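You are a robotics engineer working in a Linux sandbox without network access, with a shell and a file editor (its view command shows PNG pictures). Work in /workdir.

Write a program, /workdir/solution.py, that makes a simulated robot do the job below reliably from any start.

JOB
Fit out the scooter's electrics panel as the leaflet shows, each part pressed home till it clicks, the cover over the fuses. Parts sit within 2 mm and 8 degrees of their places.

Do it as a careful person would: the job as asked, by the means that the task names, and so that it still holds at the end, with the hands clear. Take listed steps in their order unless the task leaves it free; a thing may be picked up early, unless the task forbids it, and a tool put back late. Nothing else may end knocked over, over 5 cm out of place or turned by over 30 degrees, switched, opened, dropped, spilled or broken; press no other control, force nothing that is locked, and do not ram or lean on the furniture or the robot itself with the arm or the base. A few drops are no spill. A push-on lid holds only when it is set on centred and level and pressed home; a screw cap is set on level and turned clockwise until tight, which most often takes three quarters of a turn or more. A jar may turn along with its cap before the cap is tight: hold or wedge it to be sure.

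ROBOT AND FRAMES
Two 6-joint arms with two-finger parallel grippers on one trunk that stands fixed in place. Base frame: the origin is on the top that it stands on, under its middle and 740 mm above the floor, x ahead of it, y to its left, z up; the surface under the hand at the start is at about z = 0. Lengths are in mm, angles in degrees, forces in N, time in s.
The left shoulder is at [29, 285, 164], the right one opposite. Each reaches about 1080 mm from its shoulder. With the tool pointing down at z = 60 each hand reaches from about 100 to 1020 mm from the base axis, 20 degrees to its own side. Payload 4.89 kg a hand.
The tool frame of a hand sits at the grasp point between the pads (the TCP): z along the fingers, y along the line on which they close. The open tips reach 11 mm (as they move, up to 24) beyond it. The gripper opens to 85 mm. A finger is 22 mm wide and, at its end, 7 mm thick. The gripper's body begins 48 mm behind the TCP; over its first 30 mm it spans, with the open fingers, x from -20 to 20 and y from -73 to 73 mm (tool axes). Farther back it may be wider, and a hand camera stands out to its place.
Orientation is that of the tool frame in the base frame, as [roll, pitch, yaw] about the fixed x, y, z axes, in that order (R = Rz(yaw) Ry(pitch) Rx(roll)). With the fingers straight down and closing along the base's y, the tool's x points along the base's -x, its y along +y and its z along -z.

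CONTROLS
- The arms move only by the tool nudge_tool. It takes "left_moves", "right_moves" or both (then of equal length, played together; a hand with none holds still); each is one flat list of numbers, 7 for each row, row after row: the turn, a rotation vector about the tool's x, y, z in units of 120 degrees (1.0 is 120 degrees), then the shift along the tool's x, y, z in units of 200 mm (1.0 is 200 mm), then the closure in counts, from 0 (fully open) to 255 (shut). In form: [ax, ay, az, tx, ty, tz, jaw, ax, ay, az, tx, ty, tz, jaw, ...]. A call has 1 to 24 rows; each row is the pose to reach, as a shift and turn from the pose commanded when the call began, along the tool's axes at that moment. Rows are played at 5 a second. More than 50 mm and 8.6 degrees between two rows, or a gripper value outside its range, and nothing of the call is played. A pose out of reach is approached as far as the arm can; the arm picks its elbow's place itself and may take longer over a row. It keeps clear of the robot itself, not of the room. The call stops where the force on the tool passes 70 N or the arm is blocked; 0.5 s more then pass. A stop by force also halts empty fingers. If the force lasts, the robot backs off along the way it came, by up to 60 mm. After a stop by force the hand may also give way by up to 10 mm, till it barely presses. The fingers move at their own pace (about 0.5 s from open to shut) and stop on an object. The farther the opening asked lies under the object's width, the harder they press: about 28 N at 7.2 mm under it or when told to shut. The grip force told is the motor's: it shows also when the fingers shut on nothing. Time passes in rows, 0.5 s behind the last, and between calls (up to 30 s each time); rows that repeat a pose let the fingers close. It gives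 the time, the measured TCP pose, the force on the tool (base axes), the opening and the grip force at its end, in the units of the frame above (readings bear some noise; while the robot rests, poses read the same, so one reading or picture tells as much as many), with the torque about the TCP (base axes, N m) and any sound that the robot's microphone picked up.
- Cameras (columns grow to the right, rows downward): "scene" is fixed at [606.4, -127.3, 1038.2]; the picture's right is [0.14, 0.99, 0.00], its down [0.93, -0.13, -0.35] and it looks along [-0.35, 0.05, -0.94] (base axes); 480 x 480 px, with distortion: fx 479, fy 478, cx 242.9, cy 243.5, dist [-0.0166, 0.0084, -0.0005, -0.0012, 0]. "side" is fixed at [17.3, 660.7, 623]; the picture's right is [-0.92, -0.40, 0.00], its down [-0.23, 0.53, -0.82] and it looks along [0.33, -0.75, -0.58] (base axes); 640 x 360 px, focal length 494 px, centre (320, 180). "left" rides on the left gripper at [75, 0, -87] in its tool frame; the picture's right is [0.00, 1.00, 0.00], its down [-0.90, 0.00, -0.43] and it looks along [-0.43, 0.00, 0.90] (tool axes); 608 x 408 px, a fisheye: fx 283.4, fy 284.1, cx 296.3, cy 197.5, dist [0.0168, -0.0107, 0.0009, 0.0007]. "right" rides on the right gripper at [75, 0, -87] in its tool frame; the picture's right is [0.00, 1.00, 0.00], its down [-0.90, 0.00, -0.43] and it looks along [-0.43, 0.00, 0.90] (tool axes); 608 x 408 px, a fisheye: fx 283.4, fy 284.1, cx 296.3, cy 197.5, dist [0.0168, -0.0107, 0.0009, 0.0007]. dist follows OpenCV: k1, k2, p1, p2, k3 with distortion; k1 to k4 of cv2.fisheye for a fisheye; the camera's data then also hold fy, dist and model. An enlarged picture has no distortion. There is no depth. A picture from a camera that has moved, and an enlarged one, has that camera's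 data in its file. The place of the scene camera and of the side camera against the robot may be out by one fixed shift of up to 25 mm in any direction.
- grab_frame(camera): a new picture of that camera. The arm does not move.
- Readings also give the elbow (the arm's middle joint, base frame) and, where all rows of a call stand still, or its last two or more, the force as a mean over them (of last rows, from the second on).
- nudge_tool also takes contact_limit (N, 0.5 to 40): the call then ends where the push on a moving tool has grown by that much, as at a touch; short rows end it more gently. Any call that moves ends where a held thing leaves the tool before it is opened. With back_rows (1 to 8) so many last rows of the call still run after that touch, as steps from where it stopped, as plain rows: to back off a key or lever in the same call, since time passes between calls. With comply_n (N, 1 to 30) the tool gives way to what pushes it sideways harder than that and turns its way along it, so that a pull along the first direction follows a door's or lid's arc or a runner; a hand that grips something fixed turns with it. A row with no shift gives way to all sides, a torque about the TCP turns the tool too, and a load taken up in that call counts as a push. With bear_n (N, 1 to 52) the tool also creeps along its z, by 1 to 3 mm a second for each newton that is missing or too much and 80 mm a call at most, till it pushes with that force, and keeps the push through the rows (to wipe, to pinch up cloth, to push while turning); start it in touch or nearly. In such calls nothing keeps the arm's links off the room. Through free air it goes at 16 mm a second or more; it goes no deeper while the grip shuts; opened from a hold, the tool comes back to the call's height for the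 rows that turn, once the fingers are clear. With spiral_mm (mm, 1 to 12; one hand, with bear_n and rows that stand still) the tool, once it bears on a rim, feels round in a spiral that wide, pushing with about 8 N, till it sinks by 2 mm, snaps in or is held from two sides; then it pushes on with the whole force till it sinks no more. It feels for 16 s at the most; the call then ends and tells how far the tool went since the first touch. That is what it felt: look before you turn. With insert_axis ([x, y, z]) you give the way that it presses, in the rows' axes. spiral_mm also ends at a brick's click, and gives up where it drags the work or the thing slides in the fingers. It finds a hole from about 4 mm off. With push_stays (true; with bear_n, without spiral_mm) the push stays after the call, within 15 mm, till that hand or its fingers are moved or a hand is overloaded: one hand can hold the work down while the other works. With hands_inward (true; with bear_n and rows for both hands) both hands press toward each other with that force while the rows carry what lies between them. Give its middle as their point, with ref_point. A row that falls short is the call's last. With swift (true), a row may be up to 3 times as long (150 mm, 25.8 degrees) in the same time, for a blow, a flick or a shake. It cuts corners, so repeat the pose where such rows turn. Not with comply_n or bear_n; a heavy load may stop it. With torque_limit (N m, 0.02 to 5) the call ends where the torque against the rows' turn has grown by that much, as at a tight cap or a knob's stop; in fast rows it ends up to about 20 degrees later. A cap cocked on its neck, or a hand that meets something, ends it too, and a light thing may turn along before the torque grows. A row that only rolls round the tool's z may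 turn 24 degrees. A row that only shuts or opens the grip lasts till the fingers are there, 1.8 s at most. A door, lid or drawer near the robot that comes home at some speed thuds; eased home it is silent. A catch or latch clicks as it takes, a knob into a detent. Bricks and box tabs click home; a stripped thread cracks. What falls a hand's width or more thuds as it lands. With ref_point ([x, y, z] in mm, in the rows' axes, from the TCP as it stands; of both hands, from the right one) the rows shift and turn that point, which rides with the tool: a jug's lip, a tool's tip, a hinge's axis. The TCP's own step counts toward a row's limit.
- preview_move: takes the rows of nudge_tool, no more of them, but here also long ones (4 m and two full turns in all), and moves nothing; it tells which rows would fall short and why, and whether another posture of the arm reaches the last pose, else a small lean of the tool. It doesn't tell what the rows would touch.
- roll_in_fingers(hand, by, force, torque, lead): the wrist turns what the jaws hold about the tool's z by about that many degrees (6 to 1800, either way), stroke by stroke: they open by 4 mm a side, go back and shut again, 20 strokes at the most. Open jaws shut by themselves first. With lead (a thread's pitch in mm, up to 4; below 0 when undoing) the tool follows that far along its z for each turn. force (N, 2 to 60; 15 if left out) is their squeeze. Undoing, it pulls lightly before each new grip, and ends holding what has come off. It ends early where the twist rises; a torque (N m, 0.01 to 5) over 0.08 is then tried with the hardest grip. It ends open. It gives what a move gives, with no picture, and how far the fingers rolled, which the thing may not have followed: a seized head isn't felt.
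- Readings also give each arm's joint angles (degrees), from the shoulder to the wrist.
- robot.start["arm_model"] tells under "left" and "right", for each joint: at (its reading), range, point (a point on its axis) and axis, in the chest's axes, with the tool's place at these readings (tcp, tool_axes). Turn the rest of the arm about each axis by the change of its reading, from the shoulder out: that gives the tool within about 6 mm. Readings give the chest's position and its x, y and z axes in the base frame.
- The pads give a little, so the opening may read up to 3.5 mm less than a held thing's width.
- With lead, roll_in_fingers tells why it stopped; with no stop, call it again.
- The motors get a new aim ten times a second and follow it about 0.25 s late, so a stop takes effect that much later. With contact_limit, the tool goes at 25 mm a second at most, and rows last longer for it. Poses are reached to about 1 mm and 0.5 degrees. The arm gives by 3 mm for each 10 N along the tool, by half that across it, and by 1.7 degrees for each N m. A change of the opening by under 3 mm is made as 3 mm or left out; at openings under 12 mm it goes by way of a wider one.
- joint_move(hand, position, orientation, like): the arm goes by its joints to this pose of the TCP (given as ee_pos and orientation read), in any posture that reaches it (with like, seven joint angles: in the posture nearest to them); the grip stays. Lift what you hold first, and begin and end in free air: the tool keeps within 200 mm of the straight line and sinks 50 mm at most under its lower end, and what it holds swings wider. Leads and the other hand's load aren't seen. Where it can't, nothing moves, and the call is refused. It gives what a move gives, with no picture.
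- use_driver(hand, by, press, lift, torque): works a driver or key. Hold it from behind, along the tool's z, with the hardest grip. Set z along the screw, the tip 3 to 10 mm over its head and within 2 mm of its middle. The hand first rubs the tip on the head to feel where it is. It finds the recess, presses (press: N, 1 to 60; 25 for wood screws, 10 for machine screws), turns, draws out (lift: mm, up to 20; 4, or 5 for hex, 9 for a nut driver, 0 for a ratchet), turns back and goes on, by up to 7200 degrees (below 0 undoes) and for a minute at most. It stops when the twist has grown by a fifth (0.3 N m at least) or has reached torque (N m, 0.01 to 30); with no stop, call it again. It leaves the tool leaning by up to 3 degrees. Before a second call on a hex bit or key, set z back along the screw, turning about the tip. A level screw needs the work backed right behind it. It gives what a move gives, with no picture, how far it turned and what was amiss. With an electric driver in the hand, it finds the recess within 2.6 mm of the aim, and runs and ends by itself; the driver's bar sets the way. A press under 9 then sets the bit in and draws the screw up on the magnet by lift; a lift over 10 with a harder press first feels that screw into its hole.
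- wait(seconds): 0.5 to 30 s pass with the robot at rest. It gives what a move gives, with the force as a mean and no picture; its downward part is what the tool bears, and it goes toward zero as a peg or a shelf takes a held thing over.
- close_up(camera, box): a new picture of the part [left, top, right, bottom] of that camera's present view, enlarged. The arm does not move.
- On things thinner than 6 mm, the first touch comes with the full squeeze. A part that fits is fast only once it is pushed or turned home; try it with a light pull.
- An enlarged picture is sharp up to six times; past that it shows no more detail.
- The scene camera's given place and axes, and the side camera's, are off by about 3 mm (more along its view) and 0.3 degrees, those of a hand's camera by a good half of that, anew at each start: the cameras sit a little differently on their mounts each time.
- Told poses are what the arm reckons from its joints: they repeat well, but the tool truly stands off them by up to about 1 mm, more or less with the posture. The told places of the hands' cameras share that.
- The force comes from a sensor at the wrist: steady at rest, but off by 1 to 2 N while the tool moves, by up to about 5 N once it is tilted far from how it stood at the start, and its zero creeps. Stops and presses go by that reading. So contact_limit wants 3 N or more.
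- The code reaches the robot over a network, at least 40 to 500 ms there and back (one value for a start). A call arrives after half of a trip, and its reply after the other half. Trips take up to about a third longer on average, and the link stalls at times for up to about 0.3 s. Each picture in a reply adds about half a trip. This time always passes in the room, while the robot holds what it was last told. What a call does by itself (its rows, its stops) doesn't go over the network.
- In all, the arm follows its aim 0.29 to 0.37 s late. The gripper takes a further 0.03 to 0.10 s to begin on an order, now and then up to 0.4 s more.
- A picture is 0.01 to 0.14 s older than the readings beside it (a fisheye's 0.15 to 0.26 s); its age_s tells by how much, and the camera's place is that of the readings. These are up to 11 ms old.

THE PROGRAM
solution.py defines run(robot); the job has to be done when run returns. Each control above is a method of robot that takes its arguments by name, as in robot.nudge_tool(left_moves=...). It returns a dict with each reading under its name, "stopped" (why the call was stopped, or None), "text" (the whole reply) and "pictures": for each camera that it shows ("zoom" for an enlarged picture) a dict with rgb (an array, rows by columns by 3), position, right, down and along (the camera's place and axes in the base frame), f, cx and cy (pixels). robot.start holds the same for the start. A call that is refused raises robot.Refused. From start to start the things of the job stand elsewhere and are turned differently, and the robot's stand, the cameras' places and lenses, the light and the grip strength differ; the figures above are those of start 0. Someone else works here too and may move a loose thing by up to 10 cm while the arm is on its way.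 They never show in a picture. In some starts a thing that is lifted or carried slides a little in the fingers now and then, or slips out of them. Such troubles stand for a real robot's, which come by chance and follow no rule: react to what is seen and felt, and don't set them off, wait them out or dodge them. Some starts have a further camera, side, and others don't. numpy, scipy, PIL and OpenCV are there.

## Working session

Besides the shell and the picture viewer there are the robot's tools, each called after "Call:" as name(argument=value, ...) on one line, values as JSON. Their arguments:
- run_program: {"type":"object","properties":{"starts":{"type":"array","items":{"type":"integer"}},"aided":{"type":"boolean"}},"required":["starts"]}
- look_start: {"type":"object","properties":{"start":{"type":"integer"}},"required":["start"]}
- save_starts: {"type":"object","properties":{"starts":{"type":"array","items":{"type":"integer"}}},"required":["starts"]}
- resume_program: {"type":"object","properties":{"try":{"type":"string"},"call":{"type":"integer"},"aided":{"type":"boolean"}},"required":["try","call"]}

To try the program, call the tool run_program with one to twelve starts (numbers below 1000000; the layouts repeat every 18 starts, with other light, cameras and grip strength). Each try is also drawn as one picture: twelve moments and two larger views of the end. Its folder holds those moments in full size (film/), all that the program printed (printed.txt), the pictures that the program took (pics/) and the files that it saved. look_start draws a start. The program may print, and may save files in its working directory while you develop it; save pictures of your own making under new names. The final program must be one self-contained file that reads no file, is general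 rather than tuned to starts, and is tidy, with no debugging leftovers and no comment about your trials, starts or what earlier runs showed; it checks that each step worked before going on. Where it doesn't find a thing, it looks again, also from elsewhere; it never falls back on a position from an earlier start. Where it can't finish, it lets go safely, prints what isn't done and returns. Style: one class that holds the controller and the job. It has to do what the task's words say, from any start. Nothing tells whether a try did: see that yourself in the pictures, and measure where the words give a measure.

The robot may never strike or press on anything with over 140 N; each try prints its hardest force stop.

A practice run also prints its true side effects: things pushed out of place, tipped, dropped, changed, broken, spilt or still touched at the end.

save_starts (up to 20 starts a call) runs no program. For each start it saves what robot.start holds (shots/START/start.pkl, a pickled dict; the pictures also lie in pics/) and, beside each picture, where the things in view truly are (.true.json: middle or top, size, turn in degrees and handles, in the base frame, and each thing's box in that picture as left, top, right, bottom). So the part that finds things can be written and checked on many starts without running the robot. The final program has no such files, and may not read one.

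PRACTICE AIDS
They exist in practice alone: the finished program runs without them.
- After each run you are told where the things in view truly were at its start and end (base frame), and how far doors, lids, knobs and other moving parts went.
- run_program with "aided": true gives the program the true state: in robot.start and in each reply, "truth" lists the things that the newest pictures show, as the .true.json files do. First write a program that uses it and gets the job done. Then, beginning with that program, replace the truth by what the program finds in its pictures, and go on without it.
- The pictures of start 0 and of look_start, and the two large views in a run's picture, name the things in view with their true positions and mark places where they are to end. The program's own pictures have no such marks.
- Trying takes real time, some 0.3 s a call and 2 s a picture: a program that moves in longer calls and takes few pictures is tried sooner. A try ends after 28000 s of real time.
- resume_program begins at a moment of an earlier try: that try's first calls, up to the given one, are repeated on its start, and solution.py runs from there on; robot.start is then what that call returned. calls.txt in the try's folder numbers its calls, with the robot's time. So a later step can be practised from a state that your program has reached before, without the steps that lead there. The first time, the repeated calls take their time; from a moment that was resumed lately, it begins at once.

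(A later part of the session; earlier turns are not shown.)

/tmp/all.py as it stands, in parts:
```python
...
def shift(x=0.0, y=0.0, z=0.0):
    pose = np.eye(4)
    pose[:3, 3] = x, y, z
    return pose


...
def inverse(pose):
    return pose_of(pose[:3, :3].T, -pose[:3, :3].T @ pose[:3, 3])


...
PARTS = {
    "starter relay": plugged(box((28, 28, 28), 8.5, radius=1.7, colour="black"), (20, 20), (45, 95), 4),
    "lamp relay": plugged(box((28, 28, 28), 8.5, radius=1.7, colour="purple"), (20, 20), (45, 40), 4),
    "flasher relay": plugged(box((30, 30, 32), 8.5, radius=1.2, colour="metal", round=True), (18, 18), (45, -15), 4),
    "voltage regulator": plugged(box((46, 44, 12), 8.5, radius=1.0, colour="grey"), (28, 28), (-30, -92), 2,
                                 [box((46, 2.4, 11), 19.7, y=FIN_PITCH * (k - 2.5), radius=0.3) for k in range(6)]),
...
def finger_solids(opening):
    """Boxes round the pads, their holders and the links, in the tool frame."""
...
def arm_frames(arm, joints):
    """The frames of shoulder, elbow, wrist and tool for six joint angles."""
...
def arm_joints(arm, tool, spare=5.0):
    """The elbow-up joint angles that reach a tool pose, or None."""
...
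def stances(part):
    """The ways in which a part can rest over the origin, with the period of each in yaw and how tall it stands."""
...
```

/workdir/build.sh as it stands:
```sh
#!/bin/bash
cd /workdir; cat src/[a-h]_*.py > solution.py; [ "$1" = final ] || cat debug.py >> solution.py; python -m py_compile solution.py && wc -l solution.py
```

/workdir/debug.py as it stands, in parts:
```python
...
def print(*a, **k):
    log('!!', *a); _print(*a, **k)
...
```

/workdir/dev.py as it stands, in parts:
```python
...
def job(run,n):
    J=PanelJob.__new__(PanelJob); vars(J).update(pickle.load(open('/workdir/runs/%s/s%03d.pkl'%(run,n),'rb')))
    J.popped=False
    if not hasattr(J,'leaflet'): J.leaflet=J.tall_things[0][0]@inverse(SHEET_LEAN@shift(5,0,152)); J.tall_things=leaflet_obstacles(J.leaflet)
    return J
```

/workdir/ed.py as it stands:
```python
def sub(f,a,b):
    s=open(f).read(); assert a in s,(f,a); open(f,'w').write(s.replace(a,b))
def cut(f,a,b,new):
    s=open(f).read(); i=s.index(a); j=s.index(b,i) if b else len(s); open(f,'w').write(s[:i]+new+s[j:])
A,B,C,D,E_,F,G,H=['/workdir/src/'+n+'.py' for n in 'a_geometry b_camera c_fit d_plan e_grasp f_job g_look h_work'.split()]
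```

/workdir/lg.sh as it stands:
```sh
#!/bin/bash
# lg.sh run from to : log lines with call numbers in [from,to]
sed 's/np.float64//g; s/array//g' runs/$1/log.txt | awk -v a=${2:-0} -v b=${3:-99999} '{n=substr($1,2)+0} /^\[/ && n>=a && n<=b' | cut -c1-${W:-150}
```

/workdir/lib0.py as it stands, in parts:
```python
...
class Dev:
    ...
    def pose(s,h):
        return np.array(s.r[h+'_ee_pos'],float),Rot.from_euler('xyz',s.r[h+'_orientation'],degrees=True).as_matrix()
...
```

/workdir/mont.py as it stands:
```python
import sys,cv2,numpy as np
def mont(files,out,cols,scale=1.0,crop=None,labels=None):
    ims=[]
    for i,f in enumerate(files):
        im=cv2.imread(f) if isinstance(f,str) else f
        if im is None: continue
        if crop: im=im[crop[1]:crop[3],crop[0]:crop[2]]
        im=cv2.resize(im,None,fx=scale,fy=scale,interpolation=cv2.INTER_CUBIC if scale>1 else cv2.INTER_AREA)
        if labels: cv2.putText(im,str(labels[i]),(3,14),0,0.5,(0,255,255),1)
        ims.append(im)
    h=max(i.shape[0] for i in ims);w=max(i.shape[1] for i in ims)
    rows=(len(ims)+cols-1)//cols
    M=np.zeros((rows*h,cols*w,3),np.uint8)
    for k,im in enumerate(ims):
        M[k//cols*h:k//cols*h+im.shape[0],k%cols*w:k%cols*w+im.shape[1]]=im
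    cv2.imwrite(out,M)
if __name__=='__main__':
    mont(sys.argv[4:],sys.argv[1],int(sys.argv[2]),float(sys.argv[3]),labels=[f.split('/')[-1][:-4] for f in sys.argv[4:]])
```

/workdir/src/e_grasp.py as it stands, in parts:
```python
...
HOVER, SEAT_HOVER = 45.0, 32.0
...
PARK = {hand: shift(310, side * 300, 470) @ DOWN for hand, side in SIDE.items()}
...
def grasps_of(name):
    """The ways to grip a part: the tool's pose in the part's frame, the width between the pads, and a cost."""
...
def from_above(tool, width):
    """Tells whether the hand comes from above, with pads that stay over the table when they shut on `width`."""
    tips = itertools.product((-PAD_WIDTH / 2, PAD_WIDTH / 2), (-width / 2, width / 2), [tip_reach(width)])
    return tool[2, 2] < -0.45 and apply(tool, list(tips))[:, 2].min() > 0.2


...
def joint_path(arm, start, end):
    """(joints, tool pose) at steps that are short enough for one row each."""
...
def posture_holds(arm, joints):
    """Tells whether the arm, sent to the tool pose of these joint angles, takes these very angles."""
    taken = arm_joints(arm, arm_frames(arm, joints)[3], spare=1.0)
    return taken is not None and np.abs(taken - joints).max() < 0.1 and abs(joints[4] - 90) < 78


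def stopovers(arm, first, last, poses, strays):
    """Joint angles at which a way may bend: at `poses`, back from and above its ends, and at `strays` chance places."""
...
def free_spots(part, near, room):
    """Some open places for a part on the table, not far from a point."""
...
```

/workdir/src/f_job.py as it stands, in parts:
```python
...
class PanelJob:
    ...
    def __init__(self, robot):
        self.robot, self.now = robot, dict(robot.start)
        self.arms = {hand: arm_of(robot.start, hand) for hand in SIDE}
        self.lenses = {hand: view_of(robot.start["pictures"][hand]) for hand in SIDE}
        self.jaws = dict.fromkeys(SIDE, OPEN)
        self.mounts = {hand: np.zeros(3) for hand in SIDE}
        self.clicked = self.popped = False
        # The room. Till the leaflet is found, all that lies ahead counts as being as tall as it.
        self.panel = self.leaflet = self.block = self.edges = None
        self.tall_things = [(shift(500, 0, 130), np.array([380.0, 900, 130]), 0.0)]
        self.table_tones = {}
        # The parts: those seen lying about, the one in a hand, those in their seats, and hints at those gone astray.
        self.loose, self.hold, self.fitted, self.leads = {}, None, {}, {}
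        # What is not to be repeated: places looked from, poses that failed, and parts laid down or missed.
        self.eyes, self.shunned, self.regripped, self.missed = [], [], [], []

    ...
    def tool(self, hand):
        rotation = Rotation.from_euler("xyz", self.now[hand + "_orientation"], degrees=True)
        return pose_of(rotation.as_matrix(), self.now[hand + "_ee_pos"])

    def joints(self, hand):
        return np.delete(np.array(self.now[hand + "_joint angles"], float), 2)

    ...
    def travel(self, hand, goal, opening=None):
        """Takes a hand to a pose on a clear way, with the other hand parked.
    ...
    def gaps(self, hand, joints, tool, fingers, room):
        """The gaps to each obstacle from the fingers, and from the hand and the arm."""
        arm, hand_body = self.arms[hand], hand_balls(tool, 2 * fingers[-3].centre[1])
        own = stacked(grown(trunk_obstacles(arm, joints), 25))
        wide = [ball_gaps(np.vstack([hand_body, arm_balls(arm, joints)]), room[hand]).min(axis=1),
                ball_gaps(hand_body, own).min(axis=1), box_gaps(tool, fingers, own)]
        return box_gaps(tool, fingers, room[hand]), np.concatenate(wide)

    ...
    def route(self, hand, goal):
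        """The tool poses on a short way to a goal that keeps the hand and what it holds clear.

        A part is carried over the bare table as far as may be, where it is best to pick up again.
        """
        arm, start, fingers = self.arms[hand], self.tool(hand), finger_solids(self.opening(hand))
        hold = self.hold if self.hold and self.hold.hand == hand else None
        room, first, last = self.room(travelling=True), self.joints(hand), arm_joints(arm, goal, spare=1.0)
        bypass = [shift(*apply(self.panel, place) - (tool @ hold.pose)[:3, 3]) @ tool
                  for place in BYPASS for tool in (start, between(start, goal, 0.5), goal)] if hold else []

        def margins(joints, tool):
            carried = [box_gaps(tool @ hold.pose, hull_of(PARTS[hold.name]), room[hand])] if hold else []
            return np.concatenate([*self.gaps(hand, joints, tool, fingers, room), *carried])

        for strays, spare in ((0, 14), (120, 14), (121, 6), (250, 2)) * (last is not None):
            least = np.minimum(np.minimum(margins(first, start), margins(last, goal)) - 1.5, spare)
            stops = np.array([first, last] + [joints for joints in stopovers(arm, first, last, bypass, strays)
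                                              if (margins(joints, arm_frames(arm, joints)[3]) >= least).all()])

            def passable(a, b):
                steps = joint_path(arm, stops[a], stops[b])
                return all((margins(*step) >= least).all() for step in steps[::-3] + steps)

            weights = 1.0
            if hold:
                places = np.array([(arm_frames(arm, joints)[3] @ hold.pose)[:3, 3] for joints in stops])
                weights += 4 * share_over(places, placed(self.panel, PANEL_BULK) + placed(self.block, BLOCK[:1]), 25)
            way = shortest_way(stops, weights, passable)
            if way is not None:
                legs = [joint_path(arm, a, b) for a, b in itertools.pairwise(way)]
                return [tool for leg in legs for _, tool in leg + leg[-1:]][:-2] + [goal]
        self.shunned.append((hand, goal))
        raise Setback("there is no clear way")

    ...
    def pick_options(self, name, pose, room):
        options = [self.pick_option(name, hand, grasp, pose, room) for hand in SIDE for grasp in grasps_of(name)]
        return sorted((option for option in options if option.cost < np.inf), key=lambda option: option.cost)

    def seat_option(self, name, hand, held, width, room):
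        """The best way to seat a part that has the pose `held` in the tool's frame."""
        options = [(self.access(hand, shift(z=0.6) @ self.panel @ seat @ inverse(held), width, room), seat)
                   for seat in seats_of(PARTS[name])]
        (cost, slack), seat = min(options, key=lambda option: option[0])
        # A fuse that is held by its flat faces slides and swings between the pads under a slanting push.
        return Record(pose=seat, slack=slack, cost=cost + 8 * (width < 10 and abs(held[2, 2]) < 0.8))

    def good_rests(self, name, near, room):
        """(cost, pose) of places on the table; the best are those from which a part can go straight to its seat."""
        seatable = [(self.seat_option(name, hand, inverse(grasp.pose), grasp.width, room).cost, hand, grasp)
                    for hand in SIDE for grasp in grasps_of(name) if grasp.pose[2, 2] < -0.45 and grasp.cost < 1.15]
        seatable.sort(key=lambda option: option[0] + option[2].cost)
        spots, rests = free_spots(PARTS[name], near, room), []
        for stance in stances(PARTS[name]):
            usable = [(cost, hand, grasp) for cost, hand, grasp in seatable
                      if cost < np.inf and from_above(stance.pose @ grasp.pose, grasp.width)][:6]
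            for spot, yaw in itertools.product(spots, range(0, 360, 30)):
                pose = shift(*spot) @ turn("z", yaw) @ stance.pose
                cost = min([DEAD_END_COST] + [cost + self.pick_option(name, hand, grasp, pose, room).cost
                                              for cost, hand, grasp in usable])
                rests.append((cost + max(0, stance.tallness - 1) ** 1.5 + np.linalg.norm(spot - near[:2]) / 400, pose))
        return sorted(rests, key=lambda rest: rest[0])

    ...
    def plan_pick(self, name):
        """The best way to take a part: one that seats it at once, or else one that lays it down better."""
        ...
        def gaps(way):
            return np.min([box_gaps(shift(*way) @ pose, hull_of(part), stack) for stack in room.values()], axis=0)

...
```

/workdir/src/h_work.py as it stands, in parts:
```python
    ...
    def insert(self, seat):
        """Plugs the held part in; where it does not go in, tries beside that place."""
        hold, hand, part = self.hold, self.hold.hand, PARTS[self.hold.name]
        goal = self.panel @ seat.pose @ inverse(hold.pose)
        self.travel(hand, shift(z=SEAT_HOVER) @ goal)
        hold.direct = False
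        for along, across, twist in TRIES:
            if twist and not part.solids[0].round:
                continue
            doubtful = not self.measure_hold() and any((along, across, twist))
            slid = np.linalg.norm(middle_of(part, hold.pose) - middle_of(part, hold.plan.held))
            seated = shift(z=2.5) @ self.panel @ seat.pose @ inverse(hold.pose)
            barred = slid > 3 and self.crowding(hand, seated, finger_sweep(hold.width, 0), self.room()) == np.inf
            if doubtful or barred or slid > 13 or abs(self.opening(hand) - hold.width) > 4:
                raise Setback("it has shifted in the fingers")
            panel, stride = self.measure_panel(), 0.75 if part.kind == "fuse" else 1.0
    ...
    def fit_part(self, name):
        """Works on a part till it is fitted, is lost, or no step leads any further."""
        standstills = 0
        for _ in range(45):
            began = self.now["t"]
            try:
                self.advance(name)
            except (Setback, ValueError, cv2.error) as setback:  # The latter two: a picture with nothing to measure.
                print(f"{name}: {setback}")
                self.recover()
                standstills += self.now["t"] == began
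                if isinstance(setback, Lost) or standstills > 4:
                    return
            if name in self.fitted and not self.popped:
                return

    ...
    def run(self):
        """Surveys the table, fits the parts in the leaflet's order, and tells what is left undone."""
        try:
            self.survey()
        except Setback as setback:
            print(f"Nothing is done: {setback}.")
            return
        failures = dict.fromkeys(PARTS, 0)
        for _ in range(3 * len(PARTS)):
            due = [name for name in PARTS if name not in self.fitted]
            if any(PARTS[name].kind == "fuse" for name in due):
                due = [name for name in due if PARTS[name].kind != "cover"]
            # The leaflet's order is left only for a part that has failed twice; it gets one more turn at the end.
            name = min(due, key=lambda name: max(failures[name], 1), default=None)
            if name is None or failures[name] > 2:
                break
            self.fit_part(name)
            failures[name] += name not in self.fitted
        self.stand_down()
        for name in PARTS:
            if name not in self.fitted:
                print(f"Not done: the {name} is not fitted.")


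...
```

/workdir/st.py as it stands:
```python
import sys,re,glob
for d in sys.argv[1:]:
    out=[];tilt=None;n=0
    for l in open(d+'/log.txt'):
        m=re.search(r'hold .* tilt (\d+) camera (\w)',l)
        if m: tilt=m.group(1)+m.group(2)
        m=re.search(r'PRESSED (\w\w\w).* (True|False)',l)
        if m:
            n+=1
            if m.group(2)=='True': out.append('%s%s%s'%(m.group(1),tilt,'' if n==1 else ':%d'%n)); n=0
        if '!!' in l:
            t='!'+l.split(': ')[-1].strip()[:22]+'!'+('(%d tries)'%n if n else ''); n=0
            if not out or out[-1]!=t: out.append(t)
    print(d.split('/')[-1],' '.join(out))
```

```bash
cd /workdir; python st.py runs/024_* | cut -c1-230; for r in runs/024_*; do echo -n "$(grep -c "snap" $r/log.txt)/$(grep -c "pop" $r/log.txt) "; done; echo; n=$(grep -m1 "blue fuse: it has left" runs/024_start412/log.txt | sed 's/^\[\([0-9]*\).*/\1/'); W=175 ./lg.sh 024_start412 $((n-15)) 910 | grep -v -E "^\[[0-9]+ [0-9]+\]  \[|press to|panel off|identify False|hold \[|shut 1|force on the tool changed" | sed -n 1,150p
```

```text
024_start412 sta61l lam45l fla45l vol0t ign14t dio60t !it has left the finger! gre30l yel30l !it has left the finger! !there is no clear way! red30l !it has left the finger! ora30l:2 !the fingers did not sh! !it has left the finge
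024_start413 sta60t lam59t fla45l !the fingers did not sh! vol14t ign1l dio31l gre30l yel30l blu30l red30l ora30l fus30t
024_start414 sta61l lam60t fla59t vol0t ign0t !it has left the finger! dio46l gre29l !it has left the finger! yel30l !it has left the finger! blu30l red30l ora30l fus1t
024_start415 sta45l lam62l fla59t vol1t ign0l dio61l gre30l yel30l blu30l red30l !it has left the finger! ora45l fus1t
024_start416 sta59t lam46l fla31l vol0t ign1t dio60l:13 gre30l !it has left the finger! yel30l:2 !it has left the finger! blu30l red30l ora30l fus0t
024_start417 sta45l lam46t !it has left the finger! fla31l vol0t ign0t dio62l gre30l !it has left the finger! yel30l blu30l !it has left the finger! red30l ora30l fus0t
024_start423 sta45l lam46l fla30l vol0t !it has left the finger! ign1t !it is not where it was! dio30l gre30l yel30l blu30l red30l !it has left the finger! ora30l fus0l
024_start425 sta46l lam45l fla30l vol15t ign13t dio30l gre30l yel30l blu30l red30l ora30l fus0t
024_start427 sta45t lam45l fla61l vol13l ign0t !it has left the finger! !it has shifted in the ! dio30l gre30l !it has left the finger! yel30l blu30l red30l !it has left the finger! ora45l fus1l
024_start428 sta59t lam46l fla31l vol0t ign30l !it is not where it was! dio30l gre30l yel30l blu30l red30l ora45t fus1t
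024_start429 sta32l lam47l fla45l vol1t ign1t dio61l gre30l yel30l blu30l !it has left the finger! red30l ora30l fus0l
024_start431 sta60t lam59t fla45t !it is not where it was! vol29t ign1l dio31l gre30l yel30l blu30l !it has left the finger! !the left arm did not g! !it has left the finger! red30l ora30l fus30l
10/0 12/0 12/0 12/0 12/0 12/0 12/0 12/0 12/0 12/0 12/0 12/0 
[352 671]  reply None ['heard: snap']
[353 672] PRESSED yellow fuse True
[356 675] SEAT yellow fuse True score 0.85 share 0.82 off [0.17 -0.6 -1.03]
[356 675] PLAN blue fuse ('right', 'relay', 'tilt', 0, 'camera', 'low', 'w', 19.1, 'slack', 13, 4.7) 4.4s
[358 684] track [471.7 -281.01 2.6] moved [2.7 0.02] score 0.95 edges 0.91 up [-0. 1. -0.]
[367 703]  reply stopped in row 12 (right hand): the held thing left the tool; the commanded pose is now the measured one []
[367 703] !! blue fuse: it has left the fingers
[368 704] FIND blue fuse
[372 708] identify True [471. -294.] 10 [('blue fuse', 0.98)] (([461. , -285.2, 2.6]), 0.0, 1.0)
[372 708] PLAN blue fuse ('right', 'relay', 'tilt', 0, 'camera', 'low', 'w', 19.1, 'slack', 13, 4.7) 5.0s
[375 719] track [460.46 -285.69 2.6] moved [0.76 0.03] score 0.96 edges 0.92 up [0. 1. -0.]
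[389 745] laid blue fuse [463.74 -306.5 2.6]
[389 745] PLAN blue fuse ('right', 'direct', 'tilt', 60, 'camera', 'top', 'w', 19.1, 'slack', 13, 2.6) 0.6s
[391 749] track [463.68 -306.03 2.6] moved [0.48 0.15] score 0.95 edges 0.93 up [-0. 1. 0.]
[400 764]  reply stopped in row 18 (right hand): the held thing left the tool; the commanded pose is now the measured one ['heard: thud']
[400 764] !! blue fuse: it has left the fingers
[400 764] FIND blue fuse
[421 807] identify True [ 67. -257.] 10 [('blue fuse', 0.93)] (([ 78.5, -267.2, 2.6]), -0.0, 1.0)
[421 807] PLAN blue fuse ('right', 'direct', 'tilt', 60, 'camera', 'top', 'w', 19.1, 'slack', 13, 2.6) 0.4s
[422 810] slow route 5.5s 15
[424 820] track [ 78.87 -268.76 2.6] moved [1.59 0.06] score 0.94 edges 0.91 up [0. 1. -0.]
[432 830] !! blue fuse: there is no clear way
[433 842] !! blue fuse: there is no clear way
[433 842] !! blue fuse: there is no clear way
[433 842] !! blue fuse: there is no clear way
[433 842] !! blue fuse: there is no clear way
[433 842] !! blue fuse: there is no clear way
[433 842] !! blue fuse: there is no clear way
[433 842] !! blue fuse: there is no clear way
[433 842] !! blue fuse: there is no clear way
[433 842] !! blue fuse: there is no clear way
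[433 842] !! blue fuse: there is no clear way
[433 842] !! red fuse: there is no clear way
[433 842] !! red fuse: there is no clear way
[433 842] slow route 3.0s 35
[440 889] laid blue fuse [200. 0. 0.]
[440 889] PLAN red fuse ('right', 'relay', 'tilt', 0, 'camera', 'top', 'w', 19.1, 'slack', 13, 4.7) 4.6s
[442 898] track [360.28 -140.17 2.6] moved [1.77 0.37] score 0.96 edges 0.92 up [0. 1. -0.]
[456 923] laid red fuse [388.74 -118.5 2.6]
[456 923] PLAN red fuse ('right', 'direct', 'tilt', 60, 'camera', 'top', 'w', 19.1, 'slack', 13, 2.6) 0.6s
[458 927] track [389.29 -118.08 2.6] moved [0.69 0.36] score 0.95 edges 0.91 up [0. 1. 0.]
[477 958]  reply None ['heard: snap']
[478 960] PRESSED red fuse True
[481 963] SEAT red fuse True score 0.70 share 0.82 off [-0.28 -0.46 -0.58]
[481 963] PLAN orange fuse ('right', 'relay', 'tilt', 0, 'camera', 'low', 'w', 19.1, 'slack', 13, 4.1) 6.5s
[483 973] track [513.63 -66.76 2.6] moved [1.53 0.37] score 0.90 edges 0.82 up [0. 1. -0.]
[493 998]  reply stopped in row 9 (right hand): the held thing left the tool; the commanded pose is now the measured one []
[493 998] !! orange fuse: it has left the fingers
[494 999] FIND orange fuse
[504 1015] PINPOINT orange fuse asked [479. -102. 2.] at [476.3 -97.4 9.6] panel [116. -227. 10.] up [1. 0. 0.] score 0.79 edges 0.80 share 1.00 [] 6s
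[504 1015] PLAN orange fuse ('right', 'direct', 'tilt', 60, 'camera', 'top', 'w', 5.2, 'slack', 13, 2.9) 2.0s
[509 1033] track [472.36 -89.05 9.65] moved [0.52 0.03] score 0.94 edges 0.87 up [1. 0. 0.]
[515 1043] shut 5.2 31.2 F [1.3 1.4 3.5]
[529 1068] PRESSED orange fuse False
[541 1084]  reply None ['heard: snap']
[542 1086] PRESSED orange fuse True
[545 1090] SEAT orange fuse True score 0.87 share 0.90 off [0.22 -0.12 -0.32]
[548 1094] identify True [200. 0.] 20 [('blue fuse', 0.94)] (([186.8, 22. , 2.6]), -0.0, 1.0)
[548 1094] inspected blue fuse [25.83 90.]
[548 1094] PLAN blue fuse ('left', 'relay', 'tilt', 0, 'camera', 'top', 'w', 19.1, 'slack', 13, 21.0) 5.9s
[553 1114] track [186.94 21.23 2.6] moved [0.82 0.13] score 0.95 edges 0.91 up [-0. 1. -0.]
[559 1124] shut 0.0 27.5 F [-0.1 0.4 -0.1]
[560 1125] !! blue fuse: the fingers did not shut on it
[561 1126] FIND blue fuse
[565 1130] identify True [124. 53.] 10 [('blue fuse', 0.88)] (([118.9, 64.8, 2.6]), 0.0, 1.0)
[565 1130] PLAN blue fuse ('left', 'relay', 'tilt', 60, 'camera', 'top', 'w', 19.1, 'slack', 13, 12.6) 6.8s
[568 1143] track [119.34 66.38 2.6] moved [1.67 0.41] score 0.96 edges 0.92 up [0. 1. 0.]
[583 1173] laid blue fuse [200. 50. 0.]
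[586 1177] identify True [200. 50.] 20 [('blue fuse', 0.95)] (([200.4, 71.7, 2.6]), -0.0, 1.0)
[586 1177] inspected blue fuse [21.89 179.62]
[586 1177] PLAN blue fuse ('left', 'relay', 'tilt', 0, 'camera', 'top', 'w', 19.1, 'slack', 13, 23.0) 5.4s
[590 1192] track [200.47 70.92 2.6] moved [0.81 0.18] score 0.95 edges 0.91 up [-0. 1. -0.]
[604 1216] laid blue fuse [200. 63. 2.6]
[604 1216] PLAN blue fuse ('left', 'relay', 'tilt', 0, 'camera', 'top', 'w', 19.1, 'slack', 13, 25.0) 5.5s
[607 1229] track [199.48 63.83 2.6] moved [0.98 0.6] score 0.96 edges 0.92 up [-0. 1. 0.]
[620 1252] laid blue fuse [200. 63. 2.6]
[620 1252] PLAN blue fuse ('right', 'relay', 'tilt', 0, 'camera', 'low', 'w', 19.1, 'slack', 13, 27.1) 5.9s
[624 1269] track [201.19 62.88 2.6] moved [1.2 1.] score 0.96 edges 0.92 up [-0. 1. -0.]
[631 1279]  reply stopped in row 3 (right hand): the held thing left the tool; the commanded pose is now the measured one []
[631 1279] !! blue fuse: it has left the fingers
[632 1280] FIND blue fuse
[637 1291] identify True [196. 63.] 10 [('blue fuse', 0.98)] (([194.4, 76.2, 2.6]), 0.0, 1.0)
[637 1291] PLAN blue fuse ('right', 'relay', 'tilt', 0, 'camera', 'low', 'w', 19.1, 'slack', 13, 27.2) 5.7s
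[641 1309] track [195.23 76.56 2.6] moved [0.91 0.24] score 0.95 edges 0.90 up [-0. 1. -0.]
[655 1333] laid blue fuse [200. 88. 2.6]
[655 1333] PLAN blue fuse ('left', 'relay', 'tilt', 0, 'camera', 'low', 'w', 19.1, 'slack', 13, 29.3) 6.1s
[659 1350] track [200.04 87.77 2.6] moved [0.24 0.15] score 0.95 edges 0.91 up [-0. 1. -0.]
[671 1372] laid blue fuse [200. 88. 2.6]
[671 1372] PLAN blue fuse ('left', 'relay', 'tilt', 0, 'camera', 'top', 'w', 19.1, 'slack', 13, 31.3) 6.0s
[674 1384] track [199.43 88.12 2.6] moved [0.58 0.12] score 0.96 edges 0.92 up [0. 1. 0.]
[687 1407] laid blue fuse [200. 88. 2.6]
[687 1407] PLAN blue fuse ('right', 'relay', 'tilt', 0, 'camera', 'top', 'w', 19.1, 'slack', 13, 33.3) 6.3s
[690 1423] track [200.25 88.62 2.6] moved [0.67 0.03] score 0.95 edges 0.90 up [-0. 1. 0.]
[703 1446] laid blue fuse [200. 88. 2.6]
[703 1446] PLAN blue fuse ('left', 'relay', 'tilt', 15, 'camera', 'low', 'w', 19.1, 'slack', 13, 35.3) 6.8s
[706 1462] track [199.88 86.72 2.6] moved [1.29 0.3] score 0.94 edges 0.88 up [-0. 1. -0.]
[719 1484] laid blue fuse [200. 88. 2.6]
[719 1484] PLAN blue fuse ('left', 'relay', 'tilt', 15, 'camera', 'top', 'w', 19.1, 'slack', 13, 37.3) 6.4s
[722 1497] track [200.03 87.91 2.6] moved [0.1 0.23] score 0.96 edges 0.92 up [0. 1. 0.]
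[735 1520] laid blue fuse [200. 88. 2.6]
[735 1520] PLAN blue fuse ('left', 'relay', 'tilt', 45, 'camera', 'top', 'w', 19.1, 'slack', 13, 30.5) 6.2s
[738 1534] track [201.2 88.63 2.6] moved [1.36 0.65] score 0.94 edges 0.89 up [0. 1. 0.]
[753 1564] laid blue fuse [200. 50. 0.]
[756 1569] identify True [200. 50.] 20 [('blue fuse', 0.98)] (([200.5, 80.1, 2.6]), 0.0, 1.0)
[756 1569] inspected blue fuse [30.2 179.96]
[756 1569] PLAN blue fuse ('left', 'relay', 'tilt', 15, 'camera', 'top', 'w', 19.1, 'slack', 13, 41.3) 6.1s
[760 1585] track [200.81 80.44 2.6] moved [0.47 0.17] score 0.97 edges 0.94 up [-0. 1. -0.]
[774 1610] laid blue fuse [200. 88. 2.6]
[774 1610] PLAN blue fuse ('left', 'relay', 'tilt', 45, 'camera', 'top', 'w', 19.1, 'slack', 13, 34.5) 7.8s
[776 1619] track [200.49 87.98 2.6] moved [0.49 0.37] score 0.95 edges 0.90 up [0. 1. 0.]
[789 1647] laid blue fuse [200. 50. 0.]
[793 1657] identify True [200. 50.] 20 [('blue fuse', 0.93)] (([212.2, 69.4, 2.6]), 0.0, 1.0)
[793 1657] inspected blue fuse [23.1 179.82]
[793 1657] PLAN blue fuse ('left', 'relay', 'tilt', 0, 'camera', 'low', 'w', 19.1, 'slack', 13, 45.0) 5.8s
[796 1672] track [211.2 68.59 2.6] moved [1.33 0.32] score 0.95 edges 0.90 up [-0. 1. -0.]
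[810 1698] laid blue fuse [193.5 61.26 2.6]
[810 1698] PLAN blue fuse ('right', 'relay', 'tilt', 0, 'camera', 'low', 'w', 19.1, 'slack', 13, 47.1) 5.9s
[814 1715] track [194.76 60.98 2.6] moved [1.29 0.45] score 0.95 edges 0.90 up [-0. 1. -0.]
[828 1741] laid blue fuse [200. 63. 2.6]
[828 1741] PLAN blue fuse ('right', 'relay', 'tilt', 0, 'camera', 'top', 'w', 19.1, 'slack', 13, 49.1) 5.9s
[831 1754] track [199.6 63.27 2.6] moved [0.48 0.37] score 0.95 edges 0.91 up [-0. 1. 0.]
[844 1776] laid blue fuse [200. 63. 2.6]
[844 1776] PLAN blue fuse ('left', 'relay', 'tilt', 15, 'camera', 'low', 'w', 19.1, 'slack', 13, 51.3) 6.1s
[847 1792] track [199.91 62.5 2.6] moved [0.51 0.17] score 0.94 edges 0.88 up [-0. 1. -0.]
[859 1814] laid blue fuse [193.5 61.26 2.6]
[859 1814] PLAN blue fuse ('right', 'relay', 'tilt', 0, 'camera', 'low', 'w', 19.1, 'slack', 13, 53.1) 4.9s
[862 1828] track [193.91 60.87 2.6] moved [0.57 0.14] score 0.95 edges 0.91 up [-0. 1. -0.]
[873 1848] laid blue fuse [193.5 61.26 2.6]
[873 1848] PLAN blue fuse ('right', 'relay', 'tilt', 0, 'camera', 'top', 'w', 19.1, 'slack', 13, 55.1) 4.6s
[876 1860] track [193.05 62.37 2.6] moved [1.2 0.15] score 0.95 edges 0.91 up [0. 1. 0.]
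[889 1883] laid blue fuse [193.5 61.26 2.6]
[889 1883] PLAN blue fuse ('left', 'relay', 'tilt', 45, 'camera', 'top', 'w', 19.1, 'slack', 13, 48.6) 6.5s
[892 1898] track [193.5 61.91 2.6] moved [0.65 0.52] score 0.96 edges 0.93 up [0. 1. 0.]
[906 1927] laid blue fuse [200. -25. 0.]
[907 1932] !! Not done: the blue fuse is not fitted.
[907 1932] !! Not done: the fuse cover is not fitted.
[907 1932] END cpu 558
```

```bash
cd /workdir && ls runs/024_start412 | grep -E "^s4[2-4]"; cat > t49.py <<'E'
from dev import *
J0=job('024_start412',421); print('arm',J0.arms['right'].shoulder,J0.arms['right'].limits.tolist()); print('before',J0.joints('right'),J0.tool('right')[:3,3])
p=J0.plan_pick('blue fuse'); print('pick',p.tool[:3,3],p.tool[:3,2],arm_joints(J0.arms['right'],p.tool),p.cost)
for o in J0.pick_options('blue fuse',J0.loose['blue fuse'].pose,J0.room('blue fuse'))[:8]: print(o.hand,round(o.cost,2),o.tool[:3,2],arm_joints(J0.arms[o.hand],o.tool))
J=job('024_start412',433); print('now',J.joints('right'),J.tool('right')[:3,3],J.tool('right')[:3,2],'left',J.tool('left')[:3,3])
for h,g in J.shunned[-15:]: print(h,g[:3,3],g[:3,2],arm_joints(J.arms[h],g,1.0))
room=J.room(travelling=True); f,w=J.gaps('right',J.joints('right'),J.tool('right'),finger_solids(19),room); print(np.sort(f)[:4],np.sort(w)[:4],w.argmin(),len(w),len(room['right'].radius))
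print(posture_holds(J.arms['right'],J.joints('right')))
E
OMP_NUM_THREADS=1 python t49.py
```

```text
s421.pkl
s432.pkl
s433.pkl
s440.pkl
arm [  60.1 -420.   164.1] [[-170.0, 170.0], [-95.0, 112.0], [2.0, 164.0], [-66.0, 273.0], [-170.0, 170.0], [-175.0, 175.0]]
before [ 14.4 -20.1 113.7  86.4 115.2 -73.9] [ 359.5 -311.3  309.4]
pick [  54.1  -244.13   22.41] [ 0.63 -0.59 -0.5 ] [ 94.28  13.87 140.86 102.72 125.68 -24.49] 1.618457651529826
right 1.57 [ 0.63 -0.59 -0.5 ] [ 93.81  13.52 141.51 103.22 126.05 -24.85]
right 1.62 [ 0.63 -0.59 -0.5 ] [ 94.28  13.87 140.86 102.72 125.68 -24.49]
right 1.78 [ 0.63 -0.59 -0.5 ] [ 93.33  13.16 142.15 103.73 126.43 -25.22]
right 2.68 [ 0.63 -0.59 -0.5 ] [ 93.93  13.49 141.32 102.96 125.95 -24.76]
right 2.89 [ 0.63 -0.59 -0.5 ] [ 93.45  13.14 141.96 103.46 126.33 -25.12]
now [ 94.2  -0.1 136.9  84.9 125.6 -24. ] [  54.2 -245.8  103. ] [ 0.63 -0.6  -0.5 ] left [309.8 300.1 469.4]
left [535.46  19.38  29.42] [ 0.  0. -1.] [ 27.68  30.19 101.37 131.56  90.    57.68]
right [ 475.15 -299.72   25.49] [ 0.  0. -1.] [ -1.96  10.38 133.07 143.62  89.9  -31.96]
right [324.94 195.9   90.77] [ 0.   -0.5  -0.87] [ 60.39  46.18  60.6   80.16 104.35 153.75]
right [324.94 195.9   90.77] [ 0.   -0.5  -0.87] [ 60.39  46.18  60.6   80.16 104.35 153.75]
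right [324.94 195.9   90.77] [ 0.   -0.5  -0.87] [ 60.39  46.18  60.6   80.16 104.35 153.75]
right [324.94 195.9   90.77] [ 0.   -0.5  -0.87] [ 60.39  46.18  60.6   80.16 104.35 153.75]
right [324.94 195.9   90.77] [ 0.   -0.5  -0.87] [ 60.39  46.18  60.6   80.16 104.35 153.75]
right [324.94 195.9   90.77] [ 0.   -0.5  -0.87] [ 60.39  46.18  60.6   80.16 104.35 153.75]
right [324.94 195.9   90.77] [ 0.   -0.5  -0.87] [ 60.39  46.18  60.6   80.16 104.35 153.75]
right [324.94 195.9   90.77] [ 0.   -0.5  -0.87] [ 60.39  46.18  60.6   80.16 104.35 153.75]
right [324.94 195.9   90.77] [ 0.   -0.5  -0.87] [ 60.39  46.18  60.6   80.16 104.35 153.75]
right [324.94 195.9   90.77] [ 0.   -0.5  -0.87] [ 60.39  46.18  60.6   80.16 104.35 153.75]
right [324.94 195.9   90.77] [ 0.   -0.5  -0.87] [ 60.39  46.18  60.6   80.16 104.35 153.75]
right [200.1   19.6   79.17] [ 0.   -0.5  -0.87] [ 62.58  21.09 104.17  98.15 103.33 155.83]
right [199.9  -19.6   79.17] [-0.    0.5  -0.87] [ 38.02  -2.44 150.71 167.82  66.79 -47.91]
[ 52.95  80.95 156.29 156.7 ] [33.75 45.4  47.21 64.32] 56 69 63
True
```

```bash
cd /workdir && cat > t50.py <<'E'
from dev import *
import dev
J=job('024_start412',433); hand='right'; goal=J.shunned[-5][1]
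def sw(stops, weights, passable, patience=400):
    lengths = (np.linalg.norm((stops[:, None] - stops) * [1, 1, 1, 0.6, 0.6, 0.4], axis=2) + 8) * weights
    ok={}
    for it in range(patience):
        before, chain = dijkstra(lengths, indices=1, return_predecessors=True)[1], [0]
        while chain[-1] != 1:
            if before[chain[-1]] < 0:
                print('disconnected',len(stops),it,'from first ok',sum(v for k,v in ok.items() if 0 in k),'of',sum(1 for k in ok if 0 in k),'to last ok',sum(v for k,v in ok.items() if 1 in k),'of',sum(1 for k in ok if 1 in k)); return None
            chain.append(before[chain[-1]])
        barred=None
        for leg in itertools.pairwise(chain):
            if leg not in ok: ok[leg]=passable(*leg)
            if not ok[leg]: barred=leg;break
        if barred is None: print('found',len(stops),it,chain); return stops[chain]
        lengths[barred] = lengths[barred[::-1]] = np.inf
    print('patience',len(stops),'from first ok',sum(v for k,v in ok.items() if 0 in k),'of',sum(1 for k in ok if 0 in k),'to last ok',sum(v for k,v in ok.items() if 1 in k),'of',sum(1 for k in ok if 1 in k))
dev.shortest_way=sw
t=time.time()
try: print(len(J.route(hand,goal)))
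except Setback as e: print(e)
print(time.time()-t)
arm=J.arms[hand]; first,last=J.joints(hand),arm_joints(arm,goal,1.0); room=J.room(travelling=True); fingers=finger_solids(19)
for j,T in [(first,J.tool(hand))]+joint_path(arm,first,last)[::3]+[(last,goal)]:
    f,w=J.gaps(hand,j,T,fingers,room); print(j.round(),T[:3,3].round(),f.min().round(),f.argmin(),w.min().round(),w.argmin())
print(len(room[hand].radius)); print(room[hand].poses[50:,:3,3].round(),room[hand].half[50:].round(),room[hand].radius[50:])
E
OMP_NUM_THREADS=1 python t50.py
```

```text
disconnected 41 148 from first ok 3 of 40 to last ok 0 of 4
patience 65 from first ok 6 of 64 to last ok 0 of 7
patience 73 from first ok 14 of 45 to last ok 0 of 15
patience 111 from first ok 26 of 57 to last ok 0 of 0
there is no clear way
8.91930866241455
[ 94.  -0. 137.  85. 126. -24.] [  54. -246.  103.] 53.0 53 34.0 56
[ 93.   1. 134.  85. 125. -18.] [  54. -228.  105.] 54.0 53 25.0 52
[ 90.   6. 127.  84. 123.  -0.] [  58. -174.  111.] 55.0 53 -30.0 52
[ 86.  11. 119.  84. 121.  17.] [  69. -120.  114.] 56.0 53 -68.0 52
[ 83.  15. 111.  83. 119.  35.] [ 85. -68. 116.] -2.0 51 -33.0 52
[ 80.  20. 104.  83. 116.  53.] [107. -18. 116.] -6.0 51 -18.0 52
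[ 76.  25.  96.  82. 114.  71.] [135.  30. 115.] 41.0 51 -21.0 59
[ 73.  29.  89.  82. 112.  89.] [168.  74. 112.] 53.0 53 -2.0 59
[ 69.  34.  81.  81. 110. 106.] [206. 114. 108.] 49.0 53 -21.0 58
[ 66.  38.  73.  81. 108. 124.] [248. 149. 102.] 44.0 53 19.0 58
[ 63.  43.  66.  80. 106. 142.] [293. 179.  96.] 32.0 45 30.0 62
[ 60.  46.  61.  80. 104. 154.] [325. 196.  91.] 31.0 19 30.0 62
63
[[    0.     0.    10.]
 [  -15.     0.    87.]
 [  -90.     0.   480.]
 [  400.     0.   -50.]
 [ 1281.     0.   400.]
 [  400.  1203.   400.]
 [  400. -1017.   400.]
 [   60.   420.    79.]
 [   65.   345.   164.]
 [  -35.   276.   350.]
 [   28.   418.   623.]
 [  246.   371.   712.]
 [  290.   300.   600.]] [[   0.    0.   20.]
 [  90.   27.   11.]
 [   0.    0.  400.]
 [1000. 1000.   50.]
 [ 500.  500.  500.]
 [ 500.  500.  500.]
 [ 500.  500.  500.]
 [   0.    0.   80.]
 [   0.   85.    0.]
 [   0.    0.  212.]
 [   0.    0.  196.]
 [  60.   75.    0.]
 [  50.   40.  120.]] [54.   4.  26.  28.2  0.   0.   0.  92.  82.  76.  80.  70.  55. ]
```

```bash
cd /workdir && ls runs/024_start412 | grep -E "^s(5[5-9]|6[0-2])"; cat > t51.py <<'E'
from dev import *
J=job('024_start412',604); name='blue fuse'; room=J.room(name)
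for clear in (0,1):
    if clear: J.shunned=[]
    seatable = [(J.seat_option(name, hand, inverse(grasp.pose), grasp.width, room).cost, hand, grasp)
                    for hand in SIDE for grasp in grasps_of(name) if grasp.pose[2, 2] < -0.45 and grasp.cost < 1.15]
    seatable.sort(key=lambda option: option[0] + option[2].cost)
    print(len(seatable))
    for st in stances(PARTS[name]):
        print('stance',st.pose[2,:3],st.tallness)
        for c,h,g in [s for s in seatable if s[0]<np.inf and from_above(st.pose@s[2].pose,s[2].width)][:7]: print('   ',h,round(c,2),round(g.cost,2),g.width,g.pose[:3,2],g.pose[:3,0])
    print(free_spots(PARTS[name],J.loose[name].pose[:3,3],room))
    print([(round(c,1),p[:3,3].round()) for c,p in J.good_rests(name,J.loose[name].pose[:3,3],room)[:4]])
E
OMP_NUM_THREADS=1 python t51.py
```

```text
s561.pkl
s565.pkl
s576.pkl
s583.pkl
s586.pkl
s598.pkl
s604.pkl
s615.pkl
s620.pkl
344
stance [0. 0. 1.] 3.75
    left 0.04 0.0 5.2 [ 0.  0. -1.] [-1.  0. -0.]
    left 0.04 0.0 5.2 [ 0.  0. -1.] [1. 0. 0.]
    right 0.04 0.0 5.2 [ 0.  0. -1.] [-1.  0. -0.]
    right 0.04 0.0 5.2 [ 0.  0. -1.] [1. 0. 0.]
    left 0.02 0.25 19.1 [ 0. -0. -1.] [ 0.  1. -0.]
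    left 0.02 0.25 19.1 [ 0. -0. -1.] [ 0. -1.  0.]
    right 0.02 0.25 19.1 [ 0. -0. -1.] [ 0.  1. -0.]
stance [ 0.  0. -1.] 3.7499999999999987
stance [0. 1. 0.] 0.27225130890052357
stance [-1.  0.  0.] 3.6730769230769234
    left 2.58 0.25 5.2 [ 0.5   0.   -0.87] [-0.87  0.   -0.5 ]
    left 2.58 0.25 5.2 [ 0.5   0.   -0.87] [0.87 0.   0.5 ]
    right 2.58 0.25 5.2 [ 0.5   0.   -0.87] [-0.87  0.   -0.5 ]
    right 2.58 0.25 5.2 [ 0.5   0.   -0.87] [0.87 0.   0.5 ]
    left 3.37 0.96 5.2 [ 0.5   0.   -0.87] [-0.87  0.   -0.5 ]
    right 3.37 0.96 5.2 [ 0.5   0.   -0.87] [-0.87  0.   -0.5 ]
    left 3.37 0.96 5.2 [ 0.5   0.   -0.87] [0.87 0.   0.5 ]
[array([200.,  75.]), array([200.,   0.]), array([200., 150.]), array([200., 225.]), array([200., 300.]), array([200., -75.]), array([ 400., -125.])]
[(np.float64(4.6), array([200.,  75.,   0.])), (np.float64(4.6), array([200.,  75.,   0.])), (np.float64(4.6), array([200.,  75.,   0.])), (np.float64(4.6), array([200.,  75.,   0.]))]
344
stance [0. 0. 1.] 3.75
    left 0.04 0.0 5.2 [ 0.  0. -1.] [-1.  0. -0.]
    left 0.04 0.0 5.2 [ 0.  0. -1.] [1. 0. 0.]
    right 0.04 0.0 5.2 [ 0.  0. -1.] [-1.  0. -0.]
    right 0.04 0.0 5.2 [ 0.  0. -1.] [1. 0. 0.]
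    left 0.02 0.25 19.1 [ 0. -0. -1.] [ 0.  1. -0.]
    left 0.02 0.25 19.1 [ 0. -0. -1.] [ 0. -1.  0.]
    right 0.02 0.25 19.1 [ 0. -0. -1.] [ 0.  1. -0.]
stance [ 0.  0. -1.] 3.7499999999999987
stance [0. 1. 0.] 0.27225130890052357
stance [-1.  0.  0.] 3.6730769230769234
    left 2.58 0.25 5.2 [ 0.5   0.   -0.87] [-0.87  0.   -0.5 ]
    left 2.58 0.25 5.2 [ 0.5   0.   -0.87] [0.87 0.   0.5 ]
    right 2.58 0.25 5.2 [ 0.5   0.   -0.87] [-0.87  0.   -0.5 ]
    right 2.58 0.25 5.2 [ 0.5   0.   -0.87] [0.87 0.   0.5 ]
    left 3.37 0.96 5.2 [ 0.5   0.   -0.87] [-0.87  0.   -0.5 ]
    right 3.37 0.96 5.2 [ 0.5   0.   -0.87] [-0.87  0.   -0.5 ]
    left 3.37 0.96 5.2 [ 0.5   0.   -0.87] [0.87 0.   0.5 ]
[array([200.,  75.]), array([200.,   0.]), array([200., 150.]), array([200., 225.]), array([200., 300.]), array([200., -75.]), array([ 400., -125.])]
[(np.float64(4.6), array([200.,  75.,   0.])), (np.float64(4.6), array([200.,  75.,   0.])), (np.float64(4.6), array([200.,  75.,   0.])), (np.float64(4.6), array([200.,  75.,   0.]))]
```

```bash
cd /workdir && cat > e38.py <<'E'
from ed import *
sub(F, '''        self.mounts = {hand: np.zeros(3) for hand in SIDE}
''', '''        self.mounts = {hand: np.zeros(3) for hand in SIDE}
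        self.trails = {hand: [] for hand in SIDE}
''')
sub(F, '''        A part is carried over the bare table as far as may be, where it is best to pick up again.
''', '''        A part is carried over the bare table as far as may be, where it is best to pick up again. Where no short way
        is found, the arm goes back by the way it came and through the open.
''')
sub(F, '''        for strays, spare in ((0, 14), (120, 14), (121, 6), (250, 2)) * (last is not None):
            least = np.minimum(np.minimum(margins(first, start), margins(last, goal)) - 1.5, spare)
            stops = np.array([first, last] + [joints for joints in stopovers(arm, first, last, bypass, strays)
''', '''        detour = self.trails[hand] + [shift(z=-down) @ PARK[hand] for down in (0, 150, 280)]
        searches = [(bypass, 0, 14), (detour, 0, 14), (bypass, 120, 14), (detour, 121, 6), (detour, 0, 2), ([], 250, 2)]
        for poses, strays, spare in searches if last is not None else []:
            least = np.minimum(np.minimum(margins(first, start), margins(last, goal)) - 1.5, spare)
            stops = np.array([first, last] + [joints for joints in stopovers(arm, first, last, poses, strays)
''')
sub(F, '''            if way is not None:
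                legs =''', '''            if way is not None:
                self.trails[hand] = (self.trails[hand] + [arm_frames(arm, joints)[3] for joints in way[:-1]])[-16:]
                legs =''')
sub(H, '''        self.travel(hand, shift(z=SEAT_HOVER) @ goal)
        hold.direct = False
''', '''        hold.direct = False
        self.travel(hand, shift(z=SEAT_HOVER) @ goal)
''')
sub(H, '''        standstills = 0
''', '''        self.shunned, self.regripped, standstills = [], [], 0
''')
sub(H, "standstills > 4", "standstills > 10")
sub(H, '''            # The leaflet's order is left only for a part that has failed twice; it gets one more turn at the end.
            name = min(due, key=lambda name: max(failures[name], 1), default=None)
            if name is None or failures[name] > 2:
''', '''            # The leaflet's order is left only for a part that has failed three times; it gets one more turn at the end.
            name = min(due, key=lambda name: max(failures[name], 2), default=None)
            if name is None or failures[name] > 3:
''')
sub(H, "range(3 * len(PARTS))", "range(4 * len(PARTS))")
sub(F, '''        for stance in stances(PARTS[name]):
            usable''', '''        for stance in stances(PARTS[name]):
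            if PARTS[name].kind == "fuse" and stance.pose[2, 2] > 0.5:  # It does not stay standing on its blades.
                continue
            usable''')
sub('dev.py', "J.popped=False", "J.popped=J.clicked=False\n    if not hasattr(J,'trails'): J.trails={h:[] for h in SIDE}")
E
python e38.py && ./build.sh && cat >> t50.py <<'E'
print('with trail'); J0=job('024_start412',421); p=J0.plan_pick('blue fuse'); print(len(J0.route('right',shift(z=HOVER)@p.tool)),len(J0.trails['right'])); J.trails=J0.trails
t=time.time(); r=J.route(hand,goal); print(len(r),time.time()-t); print(np.array([T[:3,3] for T in r[::3]]).round().tolist())
E
sed -i '/^arm=J.arms/,/^print(len(room/d' t50.py; OMP_NUM_THREADS=1 python t50.py
```

```text
2121 solution.py
disconnected 41 148 from first ok 3 of 40 to last ok 0 of 4
disconnected 8 16 from first ok 3 of 7 to last ok 0 of 4
patience 65 from first ok 6 of 64 to last ok 0 of 7
disconnected 38 345 from first ok 14 of 37 to last ok 0 of 15
disconnected 9 20 from first ok 4 of 8 to last ok 0 of 5
patience 69 from first ok 26 of 48 to last ok 0 of 1
there is no clear way
9.613646745681763
with trail
disconnected 13 36 from first ok 8 of 12 to last ok 0 of 9
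disconnected 16 48 from first ok 11 of 15 to last ok 0 of 12
patience 57 from first ok 29 of 54 to last ok 0 of 45
patience 56 from first ok 33 of 53 to last ok 0 of 43
disconnected 19 78 from first ok 12 of 18 to last ok 0 of 13
found 94 51 [0, np.int32(59), np.int32(78), np.int32(1)]
15 3
disconnected 41 148 from first ok 3 of 40 to last ok 0 of 4
disconnected 9 20 from first ok 3 of 8 to last ok 0 of 4
patience 65 from first ok 6 of 64 to last ok 0 of 7
found 40 227 [0, np.int32(3), np.int32(2), np.int32(15), np.int32(29), np.int32(22), np.int32(1)]
54 5.931646347045898
[[80.0, -252.0, 88.0], [124.0, -242.0, 85.0], [210.0, -207.0, 126.0], [314.0, -218.0, 179.0], [253.0, -201.0, 135.0], [163.0, -210.0, 85.0], [111.0, -235.0, 63.0], [130.0, -185.0, 68.0], [150.0, -137.0, 74.0], [169.0, -90.0, 83.0], [188.0, -45.0, 93.0], [207.0, -1.0, 104.0], [225.0, 40.0, 118.0], [237.0, 66.0, 127.0], [220.0, 95.0, 119.0], [204.0, 129.0, 116.0], [192.0, 169.0, 120.0], [258.0, 182.0, 102.0]]
```

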